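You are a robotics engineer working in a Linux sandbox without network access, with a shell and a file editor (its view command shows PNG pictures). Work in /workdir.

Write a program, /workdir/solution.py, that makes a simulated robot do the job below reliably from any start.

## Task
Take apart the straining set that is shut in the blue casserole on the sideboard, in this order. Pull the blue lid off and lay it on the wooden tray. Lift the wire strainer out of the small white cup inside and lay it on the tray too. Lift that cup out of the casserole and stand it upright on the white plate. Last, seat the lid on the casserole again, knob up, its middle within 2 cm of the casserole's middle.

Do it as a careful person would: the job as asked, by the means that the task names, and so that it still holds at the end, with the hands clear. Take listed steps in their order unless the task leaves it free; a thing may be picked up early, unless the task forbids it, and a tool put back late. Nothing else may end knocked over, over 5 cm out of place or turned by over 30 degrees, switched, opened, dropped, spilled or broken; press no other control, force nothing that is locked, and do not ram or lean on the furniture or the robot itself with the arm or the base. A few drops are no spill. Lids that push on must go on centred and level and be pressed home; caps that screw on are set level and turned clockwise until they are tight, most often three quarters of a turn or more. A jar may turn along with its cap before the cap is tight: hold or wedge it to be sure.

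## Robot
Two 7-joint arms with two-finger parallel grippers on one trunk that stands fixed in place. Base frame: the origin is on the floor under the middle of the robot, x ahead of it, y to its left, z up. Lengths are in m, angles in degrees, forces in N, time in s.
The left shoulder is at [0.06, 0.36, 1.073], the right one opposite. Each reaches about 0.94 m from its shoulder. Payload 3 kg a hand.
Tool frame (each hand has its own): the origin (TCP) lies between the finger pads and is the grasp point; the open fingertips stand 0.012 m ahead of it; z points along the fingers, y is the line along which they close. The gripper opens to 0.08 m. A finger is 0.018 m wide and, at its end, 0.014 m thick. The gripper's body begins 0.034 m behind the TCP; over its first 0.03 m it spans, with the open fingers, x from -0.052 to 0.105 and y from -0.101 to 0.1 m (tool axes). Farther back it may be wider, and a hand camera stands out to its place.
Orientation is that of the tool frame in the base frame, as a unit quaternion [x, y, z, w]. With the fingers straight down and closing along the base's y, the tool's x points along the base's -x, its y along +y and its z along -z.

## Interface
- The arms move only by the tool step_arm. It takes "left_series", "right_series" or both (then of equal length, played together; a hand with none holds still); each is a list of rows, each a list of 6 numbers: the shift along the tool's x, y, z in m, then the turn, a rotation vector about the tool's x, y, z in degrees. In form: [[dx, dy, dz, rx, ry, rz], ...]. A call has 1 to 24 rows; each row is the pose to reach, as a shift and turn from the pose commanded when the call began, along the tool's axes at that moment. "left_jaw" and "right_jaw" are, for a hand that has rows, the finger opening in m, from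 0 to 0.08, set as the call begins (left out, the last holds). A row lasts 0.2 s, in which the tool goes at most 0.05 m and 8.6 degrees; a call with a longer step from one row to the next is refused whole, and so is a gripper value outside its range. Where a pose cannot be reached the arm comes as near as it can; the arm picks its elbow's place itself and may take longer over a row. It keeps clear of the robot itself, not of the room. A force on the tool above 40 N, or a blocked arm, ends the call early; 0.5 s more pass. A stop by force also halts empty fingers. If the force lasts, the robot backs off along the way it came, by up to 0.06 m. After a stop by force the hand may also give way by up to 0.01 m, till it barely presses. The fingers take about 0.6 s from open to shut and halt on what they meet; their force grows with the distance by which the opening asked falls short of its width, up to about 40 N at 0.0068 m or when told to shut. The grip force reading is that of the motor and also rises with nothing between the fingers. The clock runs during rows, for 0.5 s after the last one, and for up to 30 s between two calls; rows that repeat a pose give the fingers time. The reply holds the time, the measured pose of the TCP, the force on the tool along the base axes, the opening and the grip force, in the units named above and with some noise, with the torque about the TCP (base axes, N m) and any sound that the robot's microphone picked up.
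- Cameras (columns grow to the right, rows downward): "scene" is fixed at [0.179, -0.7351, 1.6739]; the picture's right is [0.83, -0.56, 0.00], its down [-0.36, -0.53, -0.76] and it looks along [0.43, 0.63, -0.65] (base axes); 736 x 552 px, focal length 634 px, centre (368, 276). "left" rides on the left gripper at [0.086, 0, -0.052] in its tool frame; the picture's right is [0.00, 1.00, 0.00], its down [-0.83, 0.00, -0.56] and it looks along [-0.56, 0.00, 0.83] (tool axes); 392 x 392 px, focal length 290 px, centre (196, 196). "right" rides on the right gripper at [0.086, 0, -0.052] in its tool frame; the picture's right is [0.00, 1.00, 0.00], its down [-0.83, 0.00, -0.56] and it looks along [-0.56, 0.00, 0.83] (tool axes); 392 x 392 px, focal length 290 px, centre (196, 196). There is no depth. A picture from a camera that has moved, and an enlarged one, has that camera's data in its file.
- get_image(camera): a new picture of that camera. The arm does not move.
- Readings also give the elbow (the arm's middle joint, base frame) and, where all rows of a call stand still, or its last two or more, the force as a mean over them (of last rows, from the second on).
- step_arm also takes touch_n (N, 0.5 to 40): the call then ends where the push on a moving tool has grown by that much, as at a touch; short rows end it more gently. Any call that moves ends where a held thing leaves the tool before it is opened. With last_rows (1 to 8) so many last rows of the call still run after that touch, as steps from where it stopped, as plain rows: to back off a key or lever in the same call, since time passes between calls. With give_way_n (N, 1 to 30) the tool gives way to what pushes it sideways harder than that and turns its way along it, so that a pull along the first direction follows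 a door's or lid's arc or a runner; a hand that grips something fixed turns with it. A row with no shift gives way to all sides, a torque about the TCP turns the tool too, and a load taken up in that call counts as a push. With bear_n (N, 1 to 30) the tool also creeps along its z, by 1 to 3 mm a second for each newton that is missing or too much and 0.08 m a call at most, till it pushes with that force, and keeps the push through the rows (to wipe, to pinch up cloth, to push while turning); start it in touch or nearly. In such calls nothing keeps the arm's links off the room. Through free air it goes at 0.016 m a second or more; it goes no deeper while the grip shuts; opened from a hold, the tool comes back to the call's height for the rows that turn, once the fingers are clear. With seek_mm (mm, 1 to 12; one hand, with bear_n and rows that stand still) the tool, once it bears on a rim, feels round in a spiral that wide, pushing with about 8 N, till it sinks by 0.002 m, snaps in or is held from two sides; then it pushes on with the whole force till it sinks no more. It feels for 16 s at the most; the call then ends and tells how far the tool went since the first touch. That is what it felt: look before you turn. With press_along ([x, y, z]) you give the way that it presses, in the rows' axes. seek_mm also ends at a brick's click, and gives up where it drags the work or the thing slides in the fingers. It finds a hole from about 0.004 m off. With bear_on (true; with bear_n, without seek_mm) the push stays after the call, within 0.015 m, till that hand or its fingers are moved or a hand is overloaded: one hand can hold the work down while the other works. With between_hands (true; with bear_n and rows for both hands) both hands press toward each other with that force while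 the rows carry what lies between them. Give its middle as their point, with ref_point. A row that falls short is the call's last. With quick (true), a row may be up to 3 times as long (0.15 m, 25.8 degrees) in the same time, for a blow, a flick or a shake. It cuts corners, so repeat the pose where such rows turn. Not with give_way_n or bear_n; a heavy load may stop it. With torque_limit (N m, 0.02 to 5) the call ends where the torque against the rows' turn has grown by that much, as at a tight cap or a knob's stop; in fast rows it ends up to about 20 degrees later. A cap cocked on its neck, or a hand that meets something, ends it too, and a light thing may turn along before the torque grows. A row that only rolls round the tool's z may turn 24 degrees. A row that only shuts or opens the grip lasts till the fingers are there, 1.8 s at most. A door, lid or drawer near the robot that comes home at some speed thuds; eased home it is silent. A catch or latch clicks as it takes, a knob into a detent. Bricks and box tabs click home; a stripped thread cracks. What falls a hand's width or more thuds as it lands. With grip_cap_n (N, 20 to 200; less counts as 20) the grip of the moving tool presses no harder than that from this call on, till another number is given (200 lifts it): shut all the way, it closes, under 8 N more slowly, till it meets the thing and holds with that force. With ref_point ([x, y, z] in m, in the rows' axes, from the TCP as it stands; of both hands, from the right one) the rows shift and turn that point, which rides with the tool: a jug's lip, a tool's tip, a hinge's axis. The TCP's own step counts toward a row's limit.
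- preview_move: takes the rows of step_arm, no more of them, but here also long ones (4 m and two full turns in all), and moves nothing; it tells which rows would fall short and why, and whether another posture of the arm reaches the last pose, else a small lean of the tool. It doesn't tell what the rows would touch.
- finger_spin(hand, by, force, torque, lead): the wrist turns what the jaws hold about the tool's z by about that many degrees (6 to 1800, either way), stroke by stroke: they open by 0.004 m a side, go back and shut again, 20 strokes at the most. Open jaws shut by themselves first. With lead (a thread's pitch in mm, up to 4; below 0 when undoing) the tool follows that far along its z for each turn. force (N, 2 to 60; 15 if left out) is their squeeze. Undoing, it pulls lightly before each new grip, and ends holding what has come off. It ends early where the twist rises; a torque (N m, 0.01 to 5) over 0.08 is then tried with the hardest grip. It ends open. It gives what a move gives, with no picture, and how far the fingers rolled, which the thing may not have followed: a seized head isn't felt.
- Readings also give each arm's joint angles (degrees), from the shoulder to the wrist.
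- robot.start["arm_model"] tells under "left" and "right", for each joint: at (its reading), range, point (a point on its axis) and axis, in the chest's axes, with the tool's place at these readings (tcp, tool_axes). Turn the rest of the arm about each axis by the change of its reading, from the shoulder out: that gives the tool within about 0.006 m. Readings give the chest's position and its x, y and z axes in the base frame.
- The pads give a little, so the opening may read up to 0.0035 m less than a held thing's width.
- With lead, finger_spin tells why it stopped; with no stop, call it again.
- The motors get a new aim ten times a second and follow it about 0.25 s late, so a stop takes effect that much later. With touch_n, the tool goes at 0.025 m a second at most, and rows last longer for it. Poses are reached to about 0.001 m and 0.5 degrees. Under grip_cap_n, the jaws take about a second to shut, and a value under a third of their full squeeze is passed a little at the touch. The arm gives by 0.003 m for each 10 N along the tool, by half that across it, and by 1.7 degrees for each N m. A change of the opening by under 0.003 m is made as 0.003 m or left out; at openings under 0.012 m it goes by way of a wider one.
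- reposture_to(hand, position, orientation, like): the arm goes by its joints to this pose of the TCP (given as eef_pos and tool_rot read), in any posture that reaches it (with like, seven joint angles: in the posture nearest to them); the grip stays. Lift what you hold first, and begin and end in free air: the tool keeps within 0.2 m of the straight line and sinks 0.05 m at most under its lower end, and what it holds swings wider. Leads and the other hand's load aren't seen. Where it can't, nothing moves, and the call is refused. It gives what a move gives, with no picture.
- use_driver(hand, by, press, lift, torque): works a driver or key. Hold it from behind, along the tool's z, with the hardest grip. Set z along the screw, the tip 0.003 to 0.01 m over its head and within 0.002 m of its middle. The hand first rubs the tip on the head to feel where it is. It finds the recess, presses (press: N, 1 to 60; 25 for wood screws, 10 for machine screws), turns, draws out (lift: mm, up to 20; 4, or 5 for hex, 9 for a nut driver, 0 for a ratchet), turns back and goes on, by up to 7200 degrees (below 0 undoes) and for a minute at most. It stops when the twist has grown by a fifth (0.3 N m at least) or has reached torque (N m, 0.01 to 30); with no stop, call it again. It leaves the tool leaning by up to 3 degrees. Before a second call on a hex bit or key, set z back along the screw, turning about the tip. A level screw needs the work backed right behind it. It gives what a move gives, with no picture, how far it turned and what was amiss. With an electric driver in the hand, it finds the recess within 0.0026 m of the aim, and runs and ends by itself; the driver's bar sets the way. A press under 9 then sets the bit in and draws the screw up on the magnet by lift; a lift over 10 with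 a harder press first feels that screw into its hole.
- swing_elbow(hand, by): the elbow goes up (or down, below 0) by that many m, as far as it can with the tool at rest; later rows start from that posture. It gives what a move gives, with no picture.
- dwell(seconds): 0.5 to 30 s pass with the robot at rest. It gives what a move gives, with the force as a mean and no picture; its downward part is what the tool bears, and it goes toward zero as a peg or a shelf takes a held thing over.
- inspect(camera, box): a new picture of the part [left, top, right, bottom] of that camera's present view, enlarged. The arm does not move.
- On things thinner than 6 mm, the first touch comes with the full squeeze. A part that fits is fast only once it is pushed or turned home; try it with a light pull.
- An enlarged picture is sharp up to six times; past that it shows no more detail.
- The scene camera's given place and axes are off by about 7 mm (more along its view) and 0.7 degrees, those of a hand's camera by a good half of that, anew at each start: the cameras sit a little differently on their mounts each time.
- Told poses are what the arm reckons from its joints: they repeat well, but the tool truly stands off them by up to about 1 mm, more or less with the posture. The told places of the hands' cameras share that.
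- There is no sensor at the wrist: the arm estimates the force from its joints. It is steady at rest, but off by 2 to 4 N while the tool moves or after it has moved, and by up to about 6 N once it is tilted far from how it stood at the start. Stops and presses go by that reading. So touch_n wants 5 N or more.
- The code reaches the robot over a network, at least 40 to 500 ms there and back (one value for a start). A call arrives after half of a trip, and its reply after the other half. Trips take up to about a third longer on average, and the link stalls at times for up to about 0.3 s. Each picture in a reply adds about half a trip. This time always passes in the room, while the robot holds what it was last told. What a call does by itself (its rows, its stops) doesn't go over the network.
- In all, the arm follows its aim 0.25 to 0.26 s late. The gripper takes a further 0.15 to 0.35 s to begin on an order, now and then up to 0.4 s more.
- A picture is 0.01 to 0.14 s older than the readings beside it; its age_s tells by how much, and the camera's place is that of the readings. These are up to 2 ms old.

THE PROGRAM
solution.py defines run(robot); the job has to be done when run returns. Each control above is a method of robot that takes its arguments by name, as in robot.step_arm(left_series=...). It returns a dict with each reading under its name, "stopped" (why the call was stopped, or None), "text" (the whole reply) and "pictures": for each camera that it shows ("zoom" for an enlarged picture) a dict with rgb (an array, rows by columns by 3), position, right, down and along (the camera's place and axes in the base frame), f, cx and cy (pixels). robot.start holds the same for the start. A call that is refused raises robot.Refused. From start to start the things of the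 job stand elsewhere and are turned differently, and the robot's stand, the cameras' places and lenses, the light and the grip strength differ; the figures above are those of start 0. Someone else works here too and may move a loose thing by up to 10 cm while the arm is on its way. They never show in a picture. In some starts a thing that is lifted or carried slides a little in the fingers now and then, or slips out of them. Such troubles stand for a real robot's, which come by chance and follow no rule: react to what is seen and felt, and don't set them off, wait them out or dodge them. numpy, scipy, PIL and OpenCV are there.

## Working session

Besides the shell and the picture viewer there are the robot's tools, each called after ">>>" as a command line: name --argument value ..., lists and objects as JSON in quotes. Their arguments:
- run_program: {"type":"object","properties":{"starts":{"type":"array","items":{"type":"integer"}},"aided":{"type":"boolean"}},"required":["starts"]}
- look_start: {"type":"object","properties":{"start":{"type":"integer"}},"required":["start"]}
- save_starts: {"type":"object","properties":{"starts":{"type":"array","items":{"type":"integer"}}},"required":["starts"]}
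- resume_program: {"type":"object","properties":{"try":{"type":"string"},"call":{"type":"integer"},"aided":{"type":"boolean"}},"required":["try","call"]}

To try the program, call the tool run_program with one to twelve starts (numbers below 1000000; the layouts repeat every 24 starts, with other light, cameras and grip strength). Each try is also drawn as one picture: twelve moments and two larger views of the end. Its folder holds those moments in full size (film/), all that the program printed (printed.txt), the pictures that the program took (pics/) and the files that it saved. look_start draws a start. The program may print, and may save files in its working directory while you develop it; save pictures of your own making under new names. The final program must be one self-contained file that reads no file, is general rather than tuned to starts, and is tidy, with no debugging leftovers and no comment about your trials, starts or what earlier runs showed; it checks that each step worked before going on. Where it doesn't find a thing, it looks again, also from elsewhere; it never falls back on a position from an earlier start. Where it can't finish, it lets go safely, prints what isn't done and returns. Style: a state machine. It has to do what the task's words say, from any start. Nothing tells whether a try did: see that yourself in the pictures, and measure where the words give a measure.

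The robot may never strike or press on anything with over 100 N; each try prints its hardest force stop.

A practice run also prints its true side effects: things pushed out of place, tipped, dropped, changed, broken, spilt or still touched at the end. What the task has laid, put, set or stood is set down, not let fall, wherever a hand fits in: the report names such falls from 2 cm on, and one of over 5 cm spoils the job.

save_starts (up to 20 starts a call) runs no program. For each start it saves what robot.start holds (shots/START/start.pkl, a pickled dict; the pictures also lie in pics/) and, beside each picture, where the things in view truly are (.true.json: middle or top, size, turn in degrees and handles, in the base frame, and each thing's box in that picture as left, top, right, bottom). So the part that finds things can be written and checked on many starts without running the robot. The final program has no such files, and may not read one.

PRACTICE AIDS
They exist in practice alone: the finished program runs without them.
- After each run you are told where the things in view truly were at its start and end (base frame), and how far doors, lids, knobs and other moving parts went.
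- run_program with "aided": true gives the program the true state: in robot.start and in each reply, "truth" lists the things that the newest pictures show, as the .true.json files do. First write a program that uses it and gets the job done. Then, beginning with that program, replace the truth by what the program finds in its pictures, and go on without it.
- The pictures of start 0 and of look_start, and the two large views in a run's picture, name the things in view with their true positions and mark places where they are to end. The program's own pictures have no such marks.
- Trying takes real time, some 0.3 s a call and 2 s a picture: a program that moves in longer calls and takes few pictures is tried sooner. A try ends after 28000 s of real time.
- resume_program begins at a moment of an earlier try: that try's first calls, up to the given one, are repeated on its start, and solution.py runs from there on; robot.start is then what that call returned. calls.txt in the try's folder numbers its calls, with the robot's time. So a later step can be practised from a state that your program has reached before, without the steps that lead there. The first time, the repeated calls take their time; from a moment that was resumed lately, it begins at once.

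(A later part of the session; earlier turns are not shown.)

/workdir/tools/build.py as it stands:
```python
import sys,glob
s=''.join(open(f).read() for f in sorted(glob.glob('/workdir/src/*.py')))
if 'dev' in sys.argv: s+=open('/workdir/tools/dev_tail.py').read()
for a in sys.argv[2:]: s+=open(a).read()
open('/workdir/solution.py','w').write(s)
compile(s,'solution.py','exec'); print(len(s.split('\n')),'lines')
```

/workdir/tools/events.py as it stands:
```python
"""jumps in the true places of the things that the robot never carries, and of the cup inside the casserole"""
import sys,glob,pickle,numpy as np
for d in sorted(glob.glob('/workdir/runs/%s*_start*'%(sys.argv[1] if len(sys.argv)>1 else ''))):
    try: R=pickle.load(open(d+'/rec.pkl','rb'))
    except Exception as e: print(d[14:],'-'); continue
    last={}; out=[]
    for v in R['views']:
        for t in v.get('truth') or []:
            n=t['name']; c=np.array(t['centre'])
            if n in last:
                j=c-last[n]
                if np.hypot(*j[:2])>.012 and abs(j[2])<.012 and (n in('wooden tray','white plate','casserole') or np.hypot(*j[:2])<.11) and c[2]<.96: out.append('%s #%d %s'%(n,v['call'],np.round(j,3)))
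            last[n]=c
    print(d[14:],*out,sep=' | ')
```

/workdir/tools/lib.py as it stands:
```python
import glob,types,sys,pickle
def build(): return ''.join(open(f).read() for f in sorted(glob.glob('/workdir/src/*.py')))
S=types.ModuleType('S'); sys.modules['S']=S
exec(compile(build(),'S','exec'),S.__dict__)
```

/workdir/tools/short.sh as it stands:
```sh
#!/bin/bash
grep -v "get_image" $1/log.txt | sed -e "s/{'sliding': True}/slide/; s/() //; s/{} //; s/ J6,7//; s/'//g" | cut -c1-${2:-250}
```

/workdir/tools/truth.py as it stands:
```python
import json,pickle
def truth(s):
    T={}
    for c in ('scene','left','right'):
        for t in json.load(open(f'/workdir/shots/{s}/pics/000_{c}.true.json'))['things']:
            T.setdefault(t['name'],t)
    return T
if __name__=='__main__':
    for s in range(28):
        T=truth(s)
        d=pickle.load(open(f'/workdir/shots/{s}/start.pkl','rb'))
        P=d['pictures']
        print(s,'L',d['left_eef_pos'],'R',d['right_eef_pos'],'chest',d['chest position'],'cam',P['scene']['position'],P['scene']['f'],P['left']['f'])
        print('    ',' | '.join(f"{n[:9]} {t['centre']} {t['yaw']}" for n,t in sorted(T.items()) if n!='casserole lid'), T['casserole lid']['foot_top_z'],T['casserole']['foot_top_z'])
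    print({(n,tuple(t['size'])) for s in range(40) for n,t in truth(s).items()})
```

```bash
cd /workdir && cp -r src src_v4 && time python3 tools/t_plan.py > /tmp/plan.txt; grep -c . /tmp/plan.txt; grep NONE /tmp/plan.txt; grep strainer /tmp/plan.txt | cut -c1-220; python3 tools/build.py dev
```

```text
97
 0 strainer right 0.1 [ln 14 tw  -27 sp  87 b 17 f 14 rm  90] [ln  7 tw   15 sp  59 b 22 f 11 rm 153] path sp  43 s -0.028 z [ 0.14  0.08 -0.99] x -0.5 rest [13.  0.] 0.9s
 1 strainer right 0.1 [ln 14 tw   -8 sp  78 b 17 f 14 rm  98] [ln  7 tw   31 sp  90 b 37 f 11 rm   8] path sp  84 s -0.028 z [ 0.14  0.08 -0.99] x -0.5 rest [13.  0.] 0.9s
 2 strainer right 0.2 [ln 24 tw  -22 sp  55 b 15 f 22 rm  49] [ln 18 tw  -66 sp  85 b 19 f 23 rm   5] path sp  53 s -0.023 z [-0.    0.22 -0.98] x -0.7 rest [13. -0.] 0.8s
 3 strainer right 0.1 [ln 14 tw   -3 sp  94 b 17 f 14 rm  81] [ln  7 tw   41 sp  84 b 37 f 11 rm   8] path sp  93 s -0.028 z [ 0.14  0.08 -0.99] x -0.5 rest [13.  0.] 0.9s
 4 strainer right 0.1 [ln 20 tw    8 sp  72 b 21 f 13 rm 145] [ln 16 tw    1 sp  74 b 37 f 28 rm  25] path sp  77 s -0.028 z [ 0.06  0.21 -0.98] x -0.5 rest [13.  0.] 1.0s
 5 strainer right 0.6 [ln 12 tw -109 sp  95 b 16 f 16 rm 109] [ln 13 tw   23 sp  31 b 17 f 11 rm  20] path sp  21 s 0.008 z [ 0.26  0.22 -0.94] x -0.9 rest [13.  0.] 2.3s
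 6 strainer right 0.1 [ln 20 tw    2 sp  94 b 21 f 13 rm 144] [ln 16 tw   32 sp  69 b 24 f 10 rm 144] path sp 104 s -0.028 z [ 0.06  0.21 -0.98] x -0.5 rest [13. -0.] 1.0s
 7 strainer right 0.1 [ln 20 tw   -7 sp 102 b 21 f 13 rm  72] [ln 16 tw    1 sp  83 b 35 f 28 rm 147] path sp 110 s -0.028 z [ 0.06  0.21 -0.98] x -0.5 rest [13. -0.] 0.9s
 8 strainer right 0.1 [ln 20 tw    7 sp 113 b 21 f 13 rm 119] [ln 16 tw    0 sp  70 b 38 f 28 rm  57] path sp 109 s -0.028 z [ 0.06  0.21 -0.98] x -0.5 rest [13.  0.] 1.1s
 9 strainer right 0.1 [ln 20 tw    0 sp 100 b 21 f 13 rm  57] [ln 16 tw    3 sp  85 b 48 f 20 rm 113] path sp 113 s -0.028 z [ 0.06  0.21 -0.98] x -0.5 rest [13. -0.] 1.0s
10 strainer right 0.1 [ln 20 tw    2 sp 101 b 21 f 13 rm  35] [ln 16 tw    1 sp  70 b 46 f 28 rm 184] path sp 108 s -0.028 z [ 0.06  0.21 -0.98] x -0.5 rest [13.  0.] 1.1s
11 strainer right 0.1 [ln 20 tw   -0 sp  91 b 21 f 13 rm  41] [ln 16 tw    4 sp  75 b 24 f 10 rm 180] path sp 104 s -0.028 z [ 0.06  0.21 -0.98] x -0.5 rest [13.  0.] 0.8s
12 strainer right 0.1 [ln 14 tw    8 sp  69 b 17 f 14 rm  96] [ln  7 tw   34 sp  58 b 42 f 11 rm  16] path sp  76 s -0.028 z [ 0.14  0.08 -0.99] x -0.5 rest [13.  0.] 1.0s
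13 strainer right 0.1 [ln 20 tw   -5 sp  93 b 21 f 13 rm  65] [ln 16 tw    0 sp  83 b 39 f 28 rm  60] path sp 106 s -0.028 z [ 0.06  0.21 -0.98] x -0.5 rest [13.  0.] 0.9s
14 strainer right 0.1 [ln 20 tw    0 sp  90 b 21 f 13 rm  60] [ln 16 tw   71 sp  73 b 48 f 20 rm  61] path sp  61 s -0.028 z [ 0.06  0.21 -0.98] x -0.5 rest [13.  0.] 0.9s
15 strainer right 0.1 [ln 14 tw    8 sp  77 b 17 f 14 rm 104] [ln  7 tw   53 sp  45 b 23 f 11 rm  46] path sp  71 s -0.028 z [ 0.14  0.08 -0.99] x -0.5 rest [13. -0.] 0.9s
16 strainer right 0.1 [ln 14 tw    5 sp  73 b 17 f 14 rm 157] [ln  7 tw  -19 sp  90 b 44 f 29 rm   9] path sp  78 s -0.028 z [ 0.14  0.08 -0.99] x -0.5 rest [13.  0.] 1.0s
17 strainer right 0.1 [ln 20 tw    1 sp 105 b 21 f 13 rm 133] [ln 16 tw   54 sp  84 b 35 f 23 rm 122] path sp  68 s -0.028 z [ 0.06  0.21 -0.98] x -0.5 rest [13.  0.] 0.9s
18 strainer right 0.1 [ln 14 tw    4 sp  80 b 17 f 14 rm 128] [ln  7 tw   32 sp  88 b 41 f 11 rm  17] path sp  84 s -0.028 z [ 0.14  0.08 -0.99] x -0.5 rest [13.  0.] 1.0s
19 strainer right 0.1 [ln 20 tw  -29 sp  98 b 21 f 13 rm  57] [ln 16 tw   14 sp  58 b 24 f 10 rm 142] path sp  40 s -0.028 z [ 0.06  0.21 -0.98] x -0.5 rest [13.  0.] 0.9s
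20 strainer right 0.3 [ln 24 tw  -37 sp  64 b 15 f 22 rm  85] [ln 18 tw   89 sp  36 b 15 f  6 rm 106] path sp  24 s -0.023 z [-0.    0.22 -0.98] x -0.7 rest [13.  0.] 4.9s
21 strainer right 0.2 [ln 17 tw   81 sp  53 b 19 f 15 rm 123] [ln 13 tw  -74 sp  51 b 23 f  7 rm 159] path sp  41 s 0.008 z [ 0.11  0.19 -0.98] x 1.0 rest [13.  0.] 1.4s
22 strainer right 0.1 [ln 20 tw   -2 sp  97 b 21 f 13 rm 120] [ln 16 tw   10 sp  92 b 50 f 24 rm 123] path sp 114 s -0.028 z [ 0.06  0.21 -0.98] x -0.5 rest [13.  0.] 0.9s
23 strainer right 0.1 [ln 20 tw    5 sp  98 b 21 f 13 rm 109] [ln 16 tw   42 sp  75 b 25 f 10 rm 142] path sp 103 s -0.028 z [ 0.06  0.21 -0.98] x -0.5 rest [13. -0.] 0.9s
1539 lines
real	2m54.288s
user	2m49.314s
sys	0m5.079s
```

>>> run_program --starts '[18,19,22,23,5,20]' --aided true

```text
start 18: the program ran to its end; ended at 563 s after 319 calls; force stops 0; side effects: none; picture: runs/016_start18/film.png
truly, at the start (base frame, m): casserole lid middle [0.61, -0.097, 0.954], turned -90.0 degrees; wooden tray middle [0.654, -0.59, 0.851], turned 112.0 degrees; white plate middle [0.608, 0.278, 0.83], turned -142.0 degrees; casserole middle [0.61, -0.097, 0.876], turned -90.0 degrees
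truly, at the end (base frame, m): casserole lid middle [0.61, -0.097, 0.954], turned -84.0 degrees; wooden tray middle [0.654, -0.59, 0.851], turned 112.0 degrees; tea strainer middle [0.659, -0.728, 0.853], turned -6.0 degrees; ramekin middle [0.606, 0.276, 0.847], turned 150.0 degrees; white plate middle [0.608, 0.278, 0.83], turned -142.0 degrees; casserole middle [0.61, -0.097, 0.876], turned -90.0 degrees
Done.
5 troubles

start 19: the program ran to its end; ended at 316 s after 200 calls; force stops 0; side effects: none; picture: runs/016_start19/film.png
truly, at the start (base frame, m): casserole lid middle [0.629, 0.022, 0.954], turned -45.0 degrees; wooden tray middle [0.919, -0.331, 0.851], turned 131.0 degrees; white plate middle [0.435, 0.266, 0.83], turned 17.0 degrees; casserole middle [0.629, 0.022, 0.876], turned -45.0 degrees
truly, at the end (base frame, m): casserole lid middle [0.627, 0.024, 0.954], turned -43.0 degrees; wooden tray middle [0.919, -0.331, 0.851], turned 131.0 degrees; tea strainer middle [0.778, -0.225, 0.853], turned -130.0 degrees; ramekin middle [0.435, 0.264, 0.847], turned 48.0 degrees; white plate middle [0.436, 0.266, 0.83], turned 17.0 degrees; casserole middle [0.629, 0.022, 0.876], turned -45.0 degrees
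Done.

start 22: the program ran to its end; ended at 378 s after 202 calls; force stops 0; side effects: none; picture: runs/016_start22/film.png
truly, at the start (base frame, m): casserole lid middle [0.61, -0.18, 0.954], turned -90.0 degrees; wooden tray middle [0.683, -0.603, 0.851], turned -96.0 degrees; white plate middle [0.632, 0.15, 0.83], turned -21.0 degrees; casserole middle [0.61, -0.18, 0.876], turned -90.0 degrees
truly, at the end (base frame, m): casserole lid middle [0.61, -0.18, 0.954], turned -89.0 degrees; wooden tray middle [0.683, -0.603, 0.851], turned -96.0 degrees; tea strainer middle [0.645, -0.703, 0.853], turned 175.0 degrees; ramekin middle [0.63, 0.149, 0.847], turned 161.0 degrees; white plate middle [0.632, 0.15, 0.83], turned -21.0 degrees; casserole middle [0.61, -0.18, 0.876], turned -90.0 degrees
Done.

start 23: the program ran to its end; ended at 332 s after 198 calls; force stops 0; side effects: none; picture: runs/016_start23/film.png
truly, at the start (base frame, m): casserole lid middle [0.56, -0.109, 0.954], turned -90.0 degrees; wooden tray middle [0.629, -0.63, 0.851], turned 74.0 degrees; white plate middle [0.577, 0.17, 0.83], turned 89.0 degrees; casserole middle [0.56, -0.109, 0.876], turned -90.0 degrees
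truly, at the end (base frame, m): casserole lid middle [0.56, -0.109, 0.954], turned -86.0 degrees; wooden tray middle [0.629, -0.63, 0.851], turned 74.0 degrees; tea strainer middle [0.64, -0.457, 0.853], turned 175.0 degrees; ramekin middle [0.574, 0.167, 0.847], turned 55.0 degrees; white plate middle [0.577, 0.17, 0.83], turned 89.0 degrees; casserole middle [0.56, -0.109, 0.876], turned -90.0 degrees
Done.

start 5: the program ran to its end; ended at 407 s after 240 calls; force stops 0; side effects: none; picture: runs/016_start5/film.png
truly, at the start (base frame, m): casserole lid middle [0.62, 0.03, 0.954], turned -45.0 degrees; wooden tray middle [0.94, -0.281, 0.851], turned -76.0 degrees; white plate middle [0.371, 0.188, 0.83], turned 40.0 degrees; casserole middle [0.62, 0.03, 0.876], turned -45.0 degrees
truly, at the end (base frame, m): casserole lid middle [0.623, 0.03, 0.954], turned 124.0 degrees; wooden tray middle [0.94, -0.281, 0.851], turned -76.0 degrees; tea strainer middle [0.872, -0.151, 0.853], turned 154.0 degrees; ramekin middle [0.37, 0.19, 0.847], turned -49.0 degrees; white plate middle [0.371, 0.188, 0.83], turned 40.0 degrees; casserole middle [0.62, 0.03, 0.876], turned -45.0 degrees
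Done.
5 troubles

start 20: the program ran to its end; ended at 446 s after 217 calls; force stops 0; side effects: none; picture: runs/016_start20/film.png
truly, at the start (base frame, m): casserole lid middle [0.603, 0.118, 0.954], turned -45.0 degrees; wooden tray middle [0.973, -0.249, 0.851], turned -138.0 degrees; white plate middle [0.384, 0.281, 0.83], turned -45.0 degrees; casserole middle [0.603, 0.118, 0.876], turned -45.0 degrees
truly, at the end (base frame, m): casserole lid middle [0.601, 0.115, 0.954], turned -37.0 degrees; wooden tray middle [0.973, -0.249, 0.851], turned -138.0 degrees; tea strainer middle [0.82, -0.339, 0.853], turned 132.0 degrees; ramekin middle [0.383, 0.284, 0.847], turned -125.0 degrees; white plate middle [0.384, 0.281, 0.83], turned -45.0 degrees; casserole middle [0.603, 0.118, 0.876], turned -45.0 degrees
Done.
1 troubles
```

```bash
cd /workdir && python3 tools/rep.py 016; python3 tools/events.py 016 2>&1 | tail -20
```

```text
016_start5 t=401 MB 384.996 cpu 49.831176687 | low: tray:28 0.63/0.51 tray:37 0.64/0.51 tray:46 0.62/0.51 tray:49 0.66/0.47 strainer:59 0.67/0.35 cup:73 0.67/0.38 | held: CAR lid -2,-1,-3 tilt 0 CAR lid -1,1,-3 tilt 0 CAR cup 1,2,-6 tilt 4 SET cup -1,2,-3 tilt 1
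     t=76 SET_DOWN lid>tray: MOVED tray
     t=90 CARRY lid>tray: MOVED tray
     t=98 SET_DOWN lid>tray: MOVED tray
     t=112 CARRY lid>tray: MOVED tray
     t=118 SET_DOWN lid>tray: MOVED tray
016_start18 t=557 MB 412.404 cpu 57.169985302 | low: strainer:35 0.67/0.31 cup:49 0.67/0.31 cup:60 0.68/0.40 cup:66 0.69/0.27 | held: CAR cup -1,-2,-4 tilt 4 SET cup -1,-1,-4 tilt 3
     t=189 GRASP cup>plate: 'left was stopped: stopped in row 5 (left hand): held thing left tool; 
     t=228 GRASP cup>plate: 'met something on its way to cup')
     t=264 GRASP cup>plate: 'left was stopped: stopped in row 14 (left hand): held thing left tool; 
     t=308 GRASP cup>plate: 'left was stopped: stopped in row 10 (left hand): held thing left tool; 
     t=356 GRASP cup>plate: 'left was stopped: stopped in row 14 (left hand): held thing left tool; 
016_start19 t=310 MB 372.032 cpu 42.298996729 | low: strainer:35 0.61/0.34 tray:39 0.67/0.74 cup:49 0.67/0.38 | held: CAR cup -2,0,-4 tilt 3 SET cup -1,-1,-4 tilt 1
016_start20 t=439 MB 379.756 cpu 63.422267306 | low: strainer:35 0.67/0.26 cup:49 0.38/0.27 cup:55 0.60/0.31 | held: CAR cup -1,2,-3 tilt 4 SET cup -1,2,-3 tilt 3
     t=222 GRASP cup>plate: 'fingers did not shut well on cup')
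016_start22 t=374 MB 397.348 cpu 44.804536698 | low: strainer:35 0.55/0.59 cup:49 0.59/0.35 | held: CAR cup -2,-1,-3 tilt 4
016_start23 t=327 MB 372.904 cpu 44.656847235 | low: strainer:35 0.67/0.31 cup:49 0.67/0.31 plate:53 0.52/1.53 | held: CAR lid 0,-0,-5 tilt 1 SET lid 1,-1,-5 tilt 0 CAR cup -3,-0,-4 tilt 3
016_start18 | ramekin #143 [ 0.063 -0.012  0.   ] | ramekin #163 [-0.025  0.044  0.   ] | ramekin #185 [-0.007 -0.076  0.   ] | ramekin #211 [-0.009  0.076  0.   ]
016_start19
016_start20 | ramekin #111 [ 0.055 -0.011  0.   ]
016_start22
016_start23
016_start5
```

```bash
cd /workdir && bash tools/short.sh runs/016_start5 230 | grep -n -E "LOCATE tray|STAYS tray|MOVED|mounts|layout|plan " | head -40
```

```text
4:  LOCATE tray views [0, 1, 2] r 0.80 {sliding: True, rough: True} -> ok [0.9556 -0.3039 0.8200 | 104.3 0.0 0.0] score 1.62 sup 0.62 seen 0.83 true [0.94, -0.281, 0.851] [0.82, 0.882] tilt 0 err 15.6 -22.9 2.3s
44:  LOCATE tray views [3] r 0.06 {sliding: True, slack: array([0.   , 0.   , 0.008, 0.7  , 0.7  , 0.   ])} -> MISS [0.8956 -0.3339 0.8200 | 104.3 0.0 0.0] score 0.00 sup 0.00 seen 0.00 true [0.94, -0.281, 0.851] [0.82, 0.882] tilt 0
45:  LOCATE tray views [4] r 0.06 {sliding: True, slack: array([0.   , 0.   , 0.008, 0.7  , 0.7  , 0.   ])} -> ok [0.9555 -0.2939 0.8050 | 104.2 0.1 -0.3] score 1.77 sup 1.00 seen 0.38 true [0.94, -0.281, 0.851] [0.82, 0.882] tilt 0 
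46:  LOCATE tray views [5] r 0.06 {sliding: True, slack: array([0.   , 0.   , 0.008, 0.7  , 0.7  , 0.   ])} -> MISS [0.9771 -0.2951 0.7951 | 96.9 0.6 0.4] score 1.26 sup 0.38 seen 0.20 true [0.94, -0.281, 0.851] [0.82, 0.882] tilt 0 
47:  LOCATE tray views [6] r 0.06 {sliding: True, slack: array([0.   , 0.   , 0.008, 0.7  , 0.7  , 0.   ])} -> MISS [0.9776 -0.2936 0.8196 | 116.6 -0.7 0.9] score 1.35 sup 0.38 seen 0.22 true [0.94, -0.281, 0.851] [0.82, 0.882] tilt 
48:  LOCATE tray views [7] r 0.06 {sliding: True, slack: array([0.   , 0.   , 0.008, 0.7  , 0.7  , 0.   ])} -> MISS [0.9420 -0.2824 0.8204 | 104.8 0.6 1.2] score 1.26 sup 0.73 seen 0.18 true [0.94, -0.281, 0.851] [0.82, 0.882] tilt 0
49:  LOCATE tray views [8] r 0.06 {sliding: True, slack: array([0.   , 0.   , 0.008, 0.7  , 0.7  , 0.   ])} -> ok [0.9554 -0.2935 0.8051 | 104.2 0.5 -0.4] score 1.78 sup 1.00 seen 0.38 true [0.94, -0.281, 0.851] [0.82, 0.882] tilt 0 
50:  LOCATE tray views [9] r 0.06 {sliding: True, slack: array([0.   , 0.   , 0.008, 0.7  , 0.7  , 0.   ])} -> ok [0.9429 -0.2797 0.8231 | 103.8 0.2 -0.4] score 1.88 sup 0.97 seen 0.50 true [0.94, -0.281, 0.851] [0.82, 0.882] tilt 0 
51:  LOCATE tray views [10] r 0.06 {sliding: True, slack: array([0.   , 0.   , 0.008, 0.7  , 0.7  , 0.   ])} -> ok [0.9407 -0.2805 0.8238 | 103.7 0.2 0.1] score 1.94 sup 0.97 seen 0.50 true [0.94, -0.281, 0.851] [0.82, 0.882] tilt 0 
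52:  LOCATE tray views [11] r 0.06 {sliding: True, slack: array([0.   , 0.   , 0.008, 0.7  , 0.7  , 0.   ])} -> ok [0.9555 -0.2938 0.8051 | 104.2 0.3 -0.4] score 1.77 sup 1.00 seen 0.38 true [0.94, -0.281, 0.851] [0.82, 0.882] tilt 0
53:  LOCATE tray views [12] r 0.06 {sliding: True, slack: array([0.   , 0.   , 0.008, 0.7  , 0.7  , 0.   ])} -> MISS [0.9802 -0.2868 0.8186 | 116.4 -2.0 0.4] score 1.30 sup 0.38 seen 0.18 true [0.94, -0.281, 0.851] [0.82, 0.882] tilt
54:  LOCATE tray views [13] r 0.06 {sliding: True, slack: array([0.   , 0.   , 0.008, 0.7  , 0.7  , 0.   ])} -> MISS [0.9747 -0.2783 0.7915 | 110.2 -1.6 0.6] score 0.97 sup 0.67 seen 0.10 true [0.94, -0.281, 0.851] [0.82, 0.882] tilt
55:  LOCATE tray views [14] r 0.06 {sliding: True, slack: array([0.   , 0.   , 0.008, 0.7  , 0.7  , 0.   ])} -> MISS [0.9419 -0.2779 0.8114 | 103.8 -1.5 -0.6] score 1.06 sup 1.00 seen 0.10 true [0.94, -0.281, 0.851] [0.82, 0.882] til
56:  LOCATE tray views [15] r 0.06 {sliding: True, slack: array([0.   , 0.   , 0.008, 0.7  , 0.7  , 0.   ])} -> ok [0.9552 -0.2932 0.8050 | 104.2 0.7 0.1] score 1.80 sup 1.00 seen 0.38 true [0.94, -0.281, 0.851] [0.82, 0.882] tilt 0 
57:  mounts {scene: [0.0014 -0.0044 -0.0055 | 0.6 -0.3 0.8], left: [-0.0009 0.0004 -0.0024 | -0.3 -0.3 -0.0], right: [-0.0003 -0.0023 0.0053 | 0.0 -0.2 -0.0]}
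58:  layout {lid: [0.6212 0.0311 0.9335 | 0.0 0.0 0.0], casserole: [0.6212 0.0311 0.9310 | 0.0 0.0 0.0], plate: [0.3711 0.1872 0.8400 | 0.0 0.0 0.0], tray: [0.9427 -0.2823 0.8200 | 103.8 0.0 0.0], cup: [0.6212 0.0311 0.8720 | 0.0 0.0
64:  plan right cost 0.7 hold [0.0000 0.0000 0.0400 | 180.0 30.0 180.0] grasp [0.6209 0.0306 0.9736 | 173.9 30.2 179.8] release [0.9187 -0.2058 0.8785 | -166.2 30.0 180.0] rest [0.9187 -0.2058 0.8385 | 13.8 0.0 0.0]
78:  STAYS tray views [22, 23, 24] thought [0.9427 -0.2823 0.8200 | 103.8 0.0 0.0] sup 0.81 seen 0.61 drift 5.8
79:  LOCATE tray views [22, 23, 24] r 0.12 slide -> ok [0.9428 -0.2834 0.8200 | 103.9 0.0 0.0] score 1.44 sup 0.82 seen 0.61 true [0.94, -0.281, 0.851] [0.82, 0.882] tilt 0 err 2.8 -2.4 0.6s
84:  STAYS tray views [25, 26, 27] thought [0.9427 -0.2823 0.8200 | 103.8 0.0 0.0] sup 0.78 seen 0.57 drift 5.4
85:  LOCATE tray views [25, 26, 27] r 0.12 slide -> ok [0.9813 -0.4384 0.8200 | 104.0 0.0 0.0] score 1.46 sup 0.92 seen 0.27 true [0.94, -0.281, 0.851] [0.82, 0.882] tilt 0 err 41.3 -157.4 0.6s
86:  MOVED tray
89:  plan right cost 0.7 hold [0.0000 0.0000 0.0400 | 180.0 30.0 180.0] grasp [0.6209 0.0306 0.9736 | 173.9 30.2 179.8] release [0.9450 -0.3547 0.8785 | -176.0 30.0 -180.0] rest [0.9450 -0.3547 0.8385 | 4.0 0.0 0.0]
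94:  STAYS tray views [28, 29, 30] thought [0.9813 -0.4384 0.8200 | 104.0 0.0 0.0] sup 0.63 seen 0.51 drift 6.9
95:  LOCATE tray views [28, 29, 30] r 0.12 slide -> ok [0.9426 -0.2826 0.8200 | 103.9 0.0 0.0] score 1.52 sup 0.80 seen 0.65 true [0.94, -0.281, 0.851] [0.82, 0.882] tilt 0 err 2.6 -1.6 0.5s
96:  MOVED tray
98:  plan right cost 0.7 hold [0.0000 0.0000 0.0400 | 180.0 30.0 180.0] grasp [0.6209 0.0306 0.9736 | 173.9 30.2 179.8] release [0.9185 -0.2061 0.8785 | -166.1 30.0 -180.0] rest [0.9185 -0.2061 0.8385 | 13.9 0.0 0.0]
102:  STAYS tray views [31, 32, 33] thought [0.9426 -0.2826 0.8200 | 103.9 0.0 0.0] sup 0.81 seen 0.61 drift 5.5
103:  LOCATE tray views [31, 32, 33] r 0.12 slide -> ok [0.9428 -0.2835 0.8200 | 103.9 0.0 0.0] score 1.44 sup 0.81 seen 0.61 true [0.94, -0.281, 0.851] [0.82, 0.882] tilt 0 err 2.8 -2.5 0.6s
108:  STAYS tray views [34, 35, 36] thought [0.9426 -0.2826 0.8200 | 103.9 0.0 0.0] sup 0.77 seen 0.57 drift 5.3
109:  LOCATE tray views [34, 35, 36] r 0.12 slide -> ok [0.9814 -0.4389 0.8200 | 104.0 0.0 0.0] score 1.47 sup 0.92 seen 0.27 true [0.94, -0.281, 0.851] [0.82, 0.882] tilt 0 err 41.4 -157.9 0.6s
110:  MOVED tray
113:  plan right cost 0.7 hold [0.0000 0.0000 0.0400 | 180.0 30.0 180.0] grasp [0.6209 0.0306 0.9736 | 173.9 30.2 179.8] release [0.9451 -0.3552 0.8785 | -176.0 30.0 -180.0] rest [0.9451 -0.3552 0.8385 | 4.0 0.0 0.0]
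117:  STAYS tray views [37, 38, 39] thought [0.9814 -0.4389 0.8200 | 104.0 0.0 0.0] sup 0.64 seen 0.51 drift 6.4
118:  LOCATE tray views [37, 38, 39] r 0.12 slide -> ok [0.9426 -0.2827 0.8200 | 103.9 0.0 0.0] score 1.53 sup 0.82 seen 0.65 true [0.94, -0.281, 0.851] [0.82, 0.882] tilt 0 err 2.6 -1.7 0.7s
119:  MOVED tray
121:  plan right cost 0.7 hold [0.0000 0.0000 0.0400 | 180.0 30.0 180.0] grasp [0.6209 0.0306 0.9736 | 173.9 30.2 179.8] release [0.9186 -0.2062 0.8785 | -166.1 30.0 -180.0] rest [0.9186 -0.2062 0.8385 | 13.9 0.0 0.0]
125:  STAYS tray views [40, 41, 42] thought [0.9426 -0.2827 0.8200 | 103.9 0.0 0.0] sup 0.78 seen 0.61 drift 5.3
126:  LOCATE tray views [40, 41, 42] r 0.12 slide -> ok [0.9428 -0.2833 0.8200 | 103.9 0.0 0.0] score 1.43 sup 0.80 seen 0.61 true [0.94, -0.281, 0.851] [0.82, 0.882] tilt 0 err 2.8 -2.3 0.6s
132:  STAYS tray views [43, 44, 45] thought [0.9426 -0.2827 0.8200 | 103.9 0.0 0.0] sup 0.77 seen 0.57 drift 5.5
```

```bash
cd /workdir && bash tools/short.sh runs/016_start18 215 | awk '/LOOK stand/{f=1} f' | head -90
```

```text
== LOOK stand the cup on the plate t=174
  #103 t181.3 right rows 14 pos [0.3103, -0.3344, 1.2423] F [2.1, -0.9, -0.3] T [0.18, 0.14, -0.17] w 0.0796 g 0 [89.3, -50.1] 
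  #104 t184.6 left rows 13 pos [0.5672, -0.0432, 1.0709] F [0.1, -0.7, 0.2] T [0.08, -0.05, -0.07] w 0.0800 g 0 [73.5, -54.8] 
  #106 t187.0 left rows 8 pos [0.525, -0.0615, 1.068] F [-0.8, -0.4, 0.7] T [0.06, 0.12, 0.0] w 0.0800 g 0 [76.2, -5.9] 
  #108 t189.4 left rows 8 pos [0.5131, -0.1027, 1.0687] F [-0.3, -0.1, -0.4] T [0.09, 0.01, 0.14] w 0.0800 g 0 [75.0, 43.3] 
  LOCATE cup views [45, 46, 47] r 0.12 -> ok [0.5645 -0.0973 0.8736 | -0.0 0.1 2.0] score 0.73 sup 0.92 seen 3.00 true [0.565, -0.098, 0.849] [0.826, 0.872] tilt 0 err -0.5 0.7 0.4s
  LOCATE casserole views [45, 46, 47] r 0.12 slide -> ok [0.6101 -0.0961 0.9310 | 0.0 0.0 0.0] score 0.73 sup 0.96 seen 2.49 true [0.61, -0.097, 0.876] [0.82, 0.931] tilt 0 err 0.1 0.9 0.3s
  plan left cost 2.2 hold [0.0000 0.0425 -0.0070 | 180.0 -12.0 180.0] grasp [0.6034 -0.0798 0.8671 | 114.2 -13.9 179.2] release [0.5651 0.2800 0.8630 | -90.0 -12.0 180.0] rest [0.6076 0.2800 0.8700 | 90.0 0.0 0.0]
== GRASP stand the cup on the plate t=189
  #110 t192.7 right rows 3 pos [0.2872, -0.3126, 1.2524] F [2.2, 0.2, 0.0] T [0.06, 0.13, -0.12] w 0.0796 g 0 [91.5, -62.6] 
  #111 t194.9 left rows 5 {left_jaw: 0.03} pos [0.513, -0.1029, 1.0679] F [-0.1, 0.0, 0.3] T [0.06, 0.05, -0.03] w 0.0300 g 0 [75.0, 43.2] 
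  #112 t197.7 left rows 11 pos [0.6033, -0.0799, 1.0053] F [-0.2, -1.5, 1.7] T [-0.04, 0.06, 0.05] w 0.0300 g 0 [84.9, -30.8] 
  STAYS cup views [48] thought [0.5645 -0.0973 0.8736 | -0.0 0.1 2.0] sup 0.81 seen 1.00 drift 1.0
  LOCATE cup views [48] r 0.12 slide -> ok [0.5650 -0.0975 0.8736 | -0.0 0.1 2.0] score 0.78 sup 0.81 seen 1.00 true [0.565, -0.098, 0.849] [0.826, 0.872] tilt 0 err -0.0 0.5 0.2s
  #114 t203.5 left rows 24 {touch_n: 7.0} pos [0.6036, -0.0804, 0.8867] F [-0.6, -2.0, 1.3] T [0.13, -0.06, 0.1] w 0.0300 g 0 [71.8, -29.8] 
  #115 t206.1 left rows 10 {touch_n: 7.0} pos [0.6034, -0.08, 0.8674] F [-0.1, -1.9, 0.7] T [0.07, 0.0, 0.15] w 0.0300 g 0 [70.0, -29.7] 
  STAYS cup views [49] thought [0.5645 -0.0973 0.8736 | -0.0 0.1 2.0] sup 0.67 seen 0.31 drift 2.4
  LOCATE cup views [49] r 0.12 slide -> ok [0.5658 -0.0949 0.8736 | -0.0 0.1 2.0] score 0.45 sup 0.73 seen 0.31 true [0.565, -0.098, 0.849] [0.826, 0.872] tilt 0 err 0.8 3.1 0.1s
  #117 t208.5 left rows 5 {left_jaw: 0.0} pos [0.6034, -0.0799, 0.8685] F [0.1, -1.0, 2.9] T [-0.08, 0.44, -0.05] w 0.0051 g 31 [70.5, -29.7] 
  #118 t209.9 left rows 14 pos [0.6025, -0.0797, 0.9131] F [-1.5, -0.8, 1.3] T [0.07, -0.24, -0.25] w 0.0000 g 24 [73.7, -30.3] STOP row 5 (left hand): the held thing left the tool; the commanded p
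!! TROUBLE grasp Trouble(the left hand was stopped: stopped in row 5 (left hand): the held thing left the tool; the commanded pose is now the measured one)
== RECOVER stand the cup on the plate t=210
  #119 dwell {seconds: 0.6}
  #120 t212.4 left rows 3 pos [0.6025, -0.0796, 0.9337] F [0.9, -1.9, -0.2] T [0.04, 0.05, -0.1] w 0.0000 g 25 [76.0, -30.2] 
  #121 t213.6 left rows 3 pos [0.6021, -0.08, 1.0043] F [-0.4, -2.1, 0.1] T [0.08, -0.11, -0.11] w 0.0000 g 25 [84.0, -30.1] 
== LOOK stand the cup on the plate t=214
  #122 t215.9 left rows 5 {left_jaw: 0.08} pos [0.6022, -0.0799, 1.0043] F [-0.2, -1.5, -0.1] T [0.06, 0.02, -0.08] w 0.0800 g 0 [84.1, -30.1] 
  #123 t218.5 left rows 10 pos [0.5266, 0.292, 1.0353] F [-0.1, -1.5, -2.1] T [0.23, 0.0, -0.05] w 0.0800 g 0 [55.1, 8.3] 
  LOCATE plate views [50] r 0.12 -> ok [0.6075 0.2792 0.8400 | 0.0 0.0 0.0] score 2.21 sup 1.00 seen 1.00 true [0.608, 0.278, 0.83] [0.82, 0.841] tilt 0 err -0.5 1.2 0.1s
  #125 t220.1 right rows 3 pos [0.3097, -0.3348, 1.2407] F [2.4, 0.5, -1.1] T [0.02, 0.07, -0.14] w 0.0796 g 0 [89.1, -49.6] 
  #126 t223.3 left rows 13 pos [0.5656, -0.0433, 1.0698] F [-0.6, -0.8, 0.5] T [0.12, -0.03, -0.03] w 0.0800 g 0 [73.8, -56.1] 
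  #128 t225.8 left rows 8 pos [0.5238, -0.0629, 1.0694] F [1.5, -0.3, 0.8] T [-0.03, 0.17, 0.05] w 0.0800 g 0 [76.2, -6.5] 
  #130 t228.2 left rows 8 pos [0.5117, -0.1034, 1.0697] F [-0.3, -1.9, 0.7] T [0.14, 0.02, -0.1] w 0.0800 g 0 [75.9, 42.3] 
  LOCATE cup views [51, 52, 53] r 0.12 -> ok [0.5677 -0.0956 0.8737 | -0.0 -0.6 1.3] score 0.73 sup 0.89 seen 3.00 true [0.568, -0.096, 0.849] [0.826, 0.872] tilt 0 err -0.3 0.4 0.4s
  LOCATE casserole views [51, 52, 53] r 0.12 slide -> ok [0.6100 -0.0963 0.9310 | 0.0 0.0 0.0] score 0.72 sup 0.98 seen 2.46 true [0.61, -0.097, 0.876] [0.82, 0.931] tilt 0 err 0.0 0.7 0.3s
  plan left cost 2.5 hold [0.0000 0.0425 -0.0070 | 180.0 0.0 180.0] grasp [0.6100 -0.0999 0.8670 | 84.0 -1.4 179.6] release [0.5802 0.3118 0.8630 | -140.0 0.0 -180.0] rest [0.6075 0.2792 0.8700 | 40.0 0.0 0.0]
== GRASP stand the cup on the plate t=228
  #132 t231.3 right rows 3 pos [0.2877, -0.3132, 1.2525] F [2.0, -1.3, -0.3] T [0.21, 0.03, -0.08] w 0.0796 g 0 [91.6, -62.7] 
  #133 t233.6 left rows 5 {left_jaw: 0.03} pos [0.5119, -0.1034, 1.0697] F [0.1, -1.7, 0.7] T [0.17, -0.05, -0.08] w 0.0301 g 0 [75.8, 42.1] 
  #134 t237.2 left rows 15 pos [0.6098, -0.1, 1.0055] F [-0.7, -0.9, -0.4] T [-0.06, -0.09, 0.05] w 0.0301 g 0 [67.6, -61.8] 
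  STAYS cup views [54] thought [0.5677 -0.0956 0.8737 | -0.0 -0.6 1.3] sup 0.85 seen 1.00 drift 1.6
  LOCATE cup views [54] r 0.12 slide -> ok [0.5688 -0.0960 0.8737 | -0.0 -0.6 1.3] score 0.78 sup 0.85 seen 1.00 true [0.568, -0.096, 0.849] [0.826, 0.872] tilt 0 err 0.8 0.0 0.2s
  #136 t242.9 left rows 24 {touch_n: 7.0} pos [0.6109, -0.1002, 0.8871] F [1.1, -0.7, 0.7] T [0.02, 0.21, -0.01] w 0.0301 g 0 [55.5, -62.7] 
  #137 t244.5 left rows 11 {touch_n: 7.0} pos [0.6108, -0.1, 0.8847] F [0.2, -1.0, 0.7] T [0.12, 0.09, 0.05] w 0.0301 g 0 [55.3, -62.7] STOP row 5 (left hand): the force on the tool changed by as much as w
  #138 t245.9 left rows 9 {touch_n: 7.0} pos [0.6109, -0.0999, 0.8847] F [0.0, -1.2, 0.3] T [0.2, -0.02, 0.08] w 0.0301 g 0 [55.3, -62.7] STOP row 4 (left hand): the force on the tool changed by as much as w
!! TROUBLE grasp Trouble(the hand met something on its way to the cup)
== RECOVER stand the cup on the plate t=246
  #139 t247.1 left rows 3 pos [0.6107, -0.0998, 0.9046] F [-1.0, -1.1, 0.6] T [0.0, -0.12, -0.11] w 0.0301 g 0 [57.0, -62.3] 
  #140 t248.7 left rows 5 pos [0.6102, -0.0988, 1.0054] F [-0.5, -0.8, -0.2] T [0.01, -0.06, -0.03] w 0.0301 g 0 [67.7, -60.9] 
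== LOOK stand the cup on the plate t=249
  #141 t251.6 left rows 5 {left_jaw: 0.08} pos [0.6102, -0.0988, 1.0053] F [-0.7, -1.1, -0.8] T [0.11, -0.08, -0.02] w 0.0800 g 0 [67.7, -60.9] 
  #142 t255.0 left rows 13 pos [0.528, 0.291, 1.035] F [0.5, -0.1, 0.2] T [0.05, 0.03, -0.04] w 0.0800 g 0 [55.0, 7.4] 
  LOCATE plate views [55] r 0.12 -> ok [0.6078 0.2787 0.8400 | 0.0 0.0 0.0] score 2.21 sup 1.00 seen 1.00 true [0.608, 0.278, 0.83] [0.82, 0.841] tilt 0 err -0.2 0.7 0.1s
  #144 t256.6 right rows 3 pos [0.3098, -0.3345, 1.2417] F [0.1, 0.5, 0.2] T [0.05, -0.03, -0.05] w 0.0796 g 0 [89.0, -49.5] 
  #145 t259.6 left rows 12 pos [0.5695, -0.0423, 1.0688] F [0.2, -2.6, 0.3] T [0.14, 0.02, 0.05] w 0.0800 g 0 [74.0, -56.0] 
  #147 t262.0 left rows 8 pos [0.5287, -0.0609, 1.0703] F [-0.6, -1.1, -0.1] T [0.23, -0.01, 0.03] w 0.0800 g 0 [76.3, -6.3] 
  #149 t264.4 left rows 8 pos [0.5154, -0.1035, 1.0697] F [0.5, -1.2, 0.7] T [0.1, 0.17, 0.02] w 0.0800 g 0 [75.7, 42.6] 
  LOCATE cup views [56, 57, 58] r 0.12 -> ok [0.6320 -0.1079 0.8726 | -0.1 0.0 0.2] score 0.77 sup 0.90 seen 3.00 true [0.631, -0.108, 0.849] [0.826, 0.872] tilt 0 err 1.0 0.1 0.4s
  LOCATE casserole views [56, 57, 58] r 0.12 slide -> ok [0.6099 -0.0964 0.9310 | 0.0 0.0 0.0] score 0.77 sup 0.99 seen 2.53 true [0.61, -0.097, 0.876] [0.82, 0.931] tilt 0 err -0.1 0.6 0.3s
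  plan left cost 5.5 hold [0.0000 0.0425 -0.0070 | -0.0 -12.0 180.0] grasp [0.6221 -0.0855 0.8656 | 22.9 -12.0 -174.7] release [0.5866 0.2419 0.8630 | 150.0 -12.0 -180.0] rest [0.6078 0.2787 0.8700 | 150.0 0.0 0.0]
== GRASP stand the cup on the plate t=264
  #151 t267.6 right rows 3 pos [0.2873, -0.3129, 1.2524] F [1.7, -0.5, 0.9] T [0.09, 0.1, -0.08] w 0.0796 g 0 [91.5, -62.3] 
  #152 t269.6 left rows 5 {left_jaw: 0.068} pos [0.5149, -0.1033, 1.0701] F [1.0, -1.2, 0.2] T [0.18, 0.1, 0.06] w 0.0679 g 0 [75.9, 42.3] 
  #153 t275.1 left rows 24 pos [0.6222, -0.0852, 1.0039] F [-0.6, -1.4, 0.0] T [0.06, -0.1, -0.02] w 0.0679 g 0 [65.0, -113.9] 
  STAYS cup views [59] thought [0.6320 -0.1079 0.8726 | -0.1 0.0 0.2] sup 0.88 seen 1.00 drift 1.9
  LOCATE cup views [59] r 0.12 slide -> ok [0.6305 -0.1081 0.8726 | -0.1 0.0 0.2] score 0.78 sup 0.85 seen 1.00 true [0.631, -0.108, 0.849] [0.826, 0.872] tilt 0 err -0.5 -0.1 0.1s
  #155 t280.8 left rows 24 {touch_n: 7.0} pos [0.6231, -0.0874, 0.8865] F [0.5, -0.5, -0.3] T [-0.04, 0.01, 0.15] w 0.0679 g 0 [52.9, -112.0] 
  #156 t283.6 left rows 11 {touch_n: 7.0} pos [0.6223, -0.0862, 0.8658] F [-0.3, -1.1, 0.0] T [-0.16, -0.06, 0.15] w 0.0679 g 0 [50.8, -111.6] 
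  STAYS cup views [60] thought [0.6320 -0.1079 0.8726 | -0.1 0.0 0.2] sup 0.68 seen 0.40 drift 0.5
  LOCATE cup views [60] r 0.12 slide -> MISS [0.6352 -0.1064 0.8726 | -0.1 0.0 0.2] score 0.47 sup 0.45 seen 0.42 true [0.631, -0.108, 0.849] [0.826, 0.872] tilt 0 err 4.2 1.6 0.1s
  #158 t286.4 left rows 5 {left_jaw: 0.0} pos [0.6216, -0.0874, 0.8689] F [-1.7, -1.7, 2.9] T [-0.31, -0.18, -0.28] w 0.0076 g 30 [49.2, -111.5] 
  #159 t289.8 left rows 14 pos [0.6234, -0.0864, 1.0013] F [-0.8, 0.2, -0.6] T [0.02, -0.24, -0.11] w 0.0000 g 24 [66.7, -113.5] STOP row 14 (left hand): the held thing left the tool; the commanded 
!! TROUBLE grasp Trouble(the left hand was stopped: stopped in row 14 (left hand): the held thing left the tool; the commanded pose is now the measured one)
== RECOVER stand the cup on the plate t=290
  #160 dwell {seconds: 0.6}
== LOOK stand the cup on the plate t=291
  #161 t293.2 left rows 5 {left_jaw: 0.08} pos [0.6234, -0.0864, 1.0012] F [-0.7, 0.1, -0.5] T [-0.01, -0.2, -0.12] w 0.0800 g 0 [66.7, -113.5] 
  #162 t298.3 left rows 22 pos [0.5265, 0.2905, 1.0374] F [0.3, -2.2, -0.6] T [0.23, -0.09, -0.03] w 0.0800 g 0 [55.3, 7.3] 
  LOCATE plate views [61] r 0.12 -> ok [0.6076 0.2796 0.8400 | 0.0 0.0 0.0] score 2.20 sup 0.95 seen 1.00 true [0.608, 0.278, 0.83] [0.82, 0.841] tilt 0 err -0.4 1.6 0.2s
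  #164 t300.3 right rows 5 pos [0.3201, -0.3455, 1.2451] F [0.5, -0.9, 0.4] T [0.26, 0.11, -0.03] w 0.0796 g 0 [86.0, -44.2] 
  #165 t303.4 left rows 12 pos [0.6398, -0.0495, 1.0603] F [0.2, -0.1, 1.0] T [0.06, -0.05, -0.14] w 0.0800 g 0 [73.4, -60.3] 
  #167 t305.9 left rows 8 pos [0.6014, -0.0912, 1.0691] F [-1.0, -1.6, -0.7] T [0.14, -0.07, 0.05] w 0.0800 g 0 [86.3, -6.9] 
  #169 t308.3 left rows 8 pos [0.5659, -0.1388, 1.061] F [-0.1, 0.6, 0.4] T [0.0, -0.02, -0.03] w 0.0800 g 0 [74.6, 45.1] 
  LOCATE cup views [62, 63, 64] r 0.12 -> ok [0.6043 -0.0619 0.8729 | 0.1 -4.6 -3.5] score 0.76 sup 0.85 seen 3.00 true [0.606, -0.064, 0.849] [0.826, 0.872] tilt 0 err -1.7 2.1 0.4s
  LOCATE casserole views [62, 63, 64] r 0.12 slide -> ok [0.6103 -0.0970 0.9310 | 0.0 0.0 0.0] score 0.76 sup 0.97 seen 2.50 true [0.61, -0.097, 0.876] [0.82, 0.931] tilt 0 err 0.3 -0.0 0.3s
  plan left cost 2.9 hold [0.0000 0.0425 -0.0070 | -0.0 -6.0 180.0] grasp [0.6091 -0.1046 0.8689 | -174.4 -1.8 -176.0] release [0.6076 0.2371 0.8630 | 180.0 -6.0 180.0] rest [0.6076 0.2796 0.8700 | 180.0 0.0 0.0]
== GRASP stand the cup on the plate t=308
  #171 t311.8 right rows 5 pos [0.2869, -0.3121, 1.253] F [2.0, -0.7, 0.3] T [0.01, 0.14, 0.14] w 0.0796 g 0 [91.6, -61.8] 
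  #172 t314.3 left rows 5 {left_jaw: 0.03} pos [0.5656, -0.1391, 1.061] F [-0.8, -1.6, -0.7] T [-0.04, -0.01, -0.21] w 0.0304 g 0 [74.6, 44.9] 
  #173 t315.3 left rows 2 pos [0.6088, -0.105, 1.0062] F [1.2, -0.8, 1.2] T [0.08, 0.17, 0.09] w 0.0304 g 0 [66.9, 32.6] 
```

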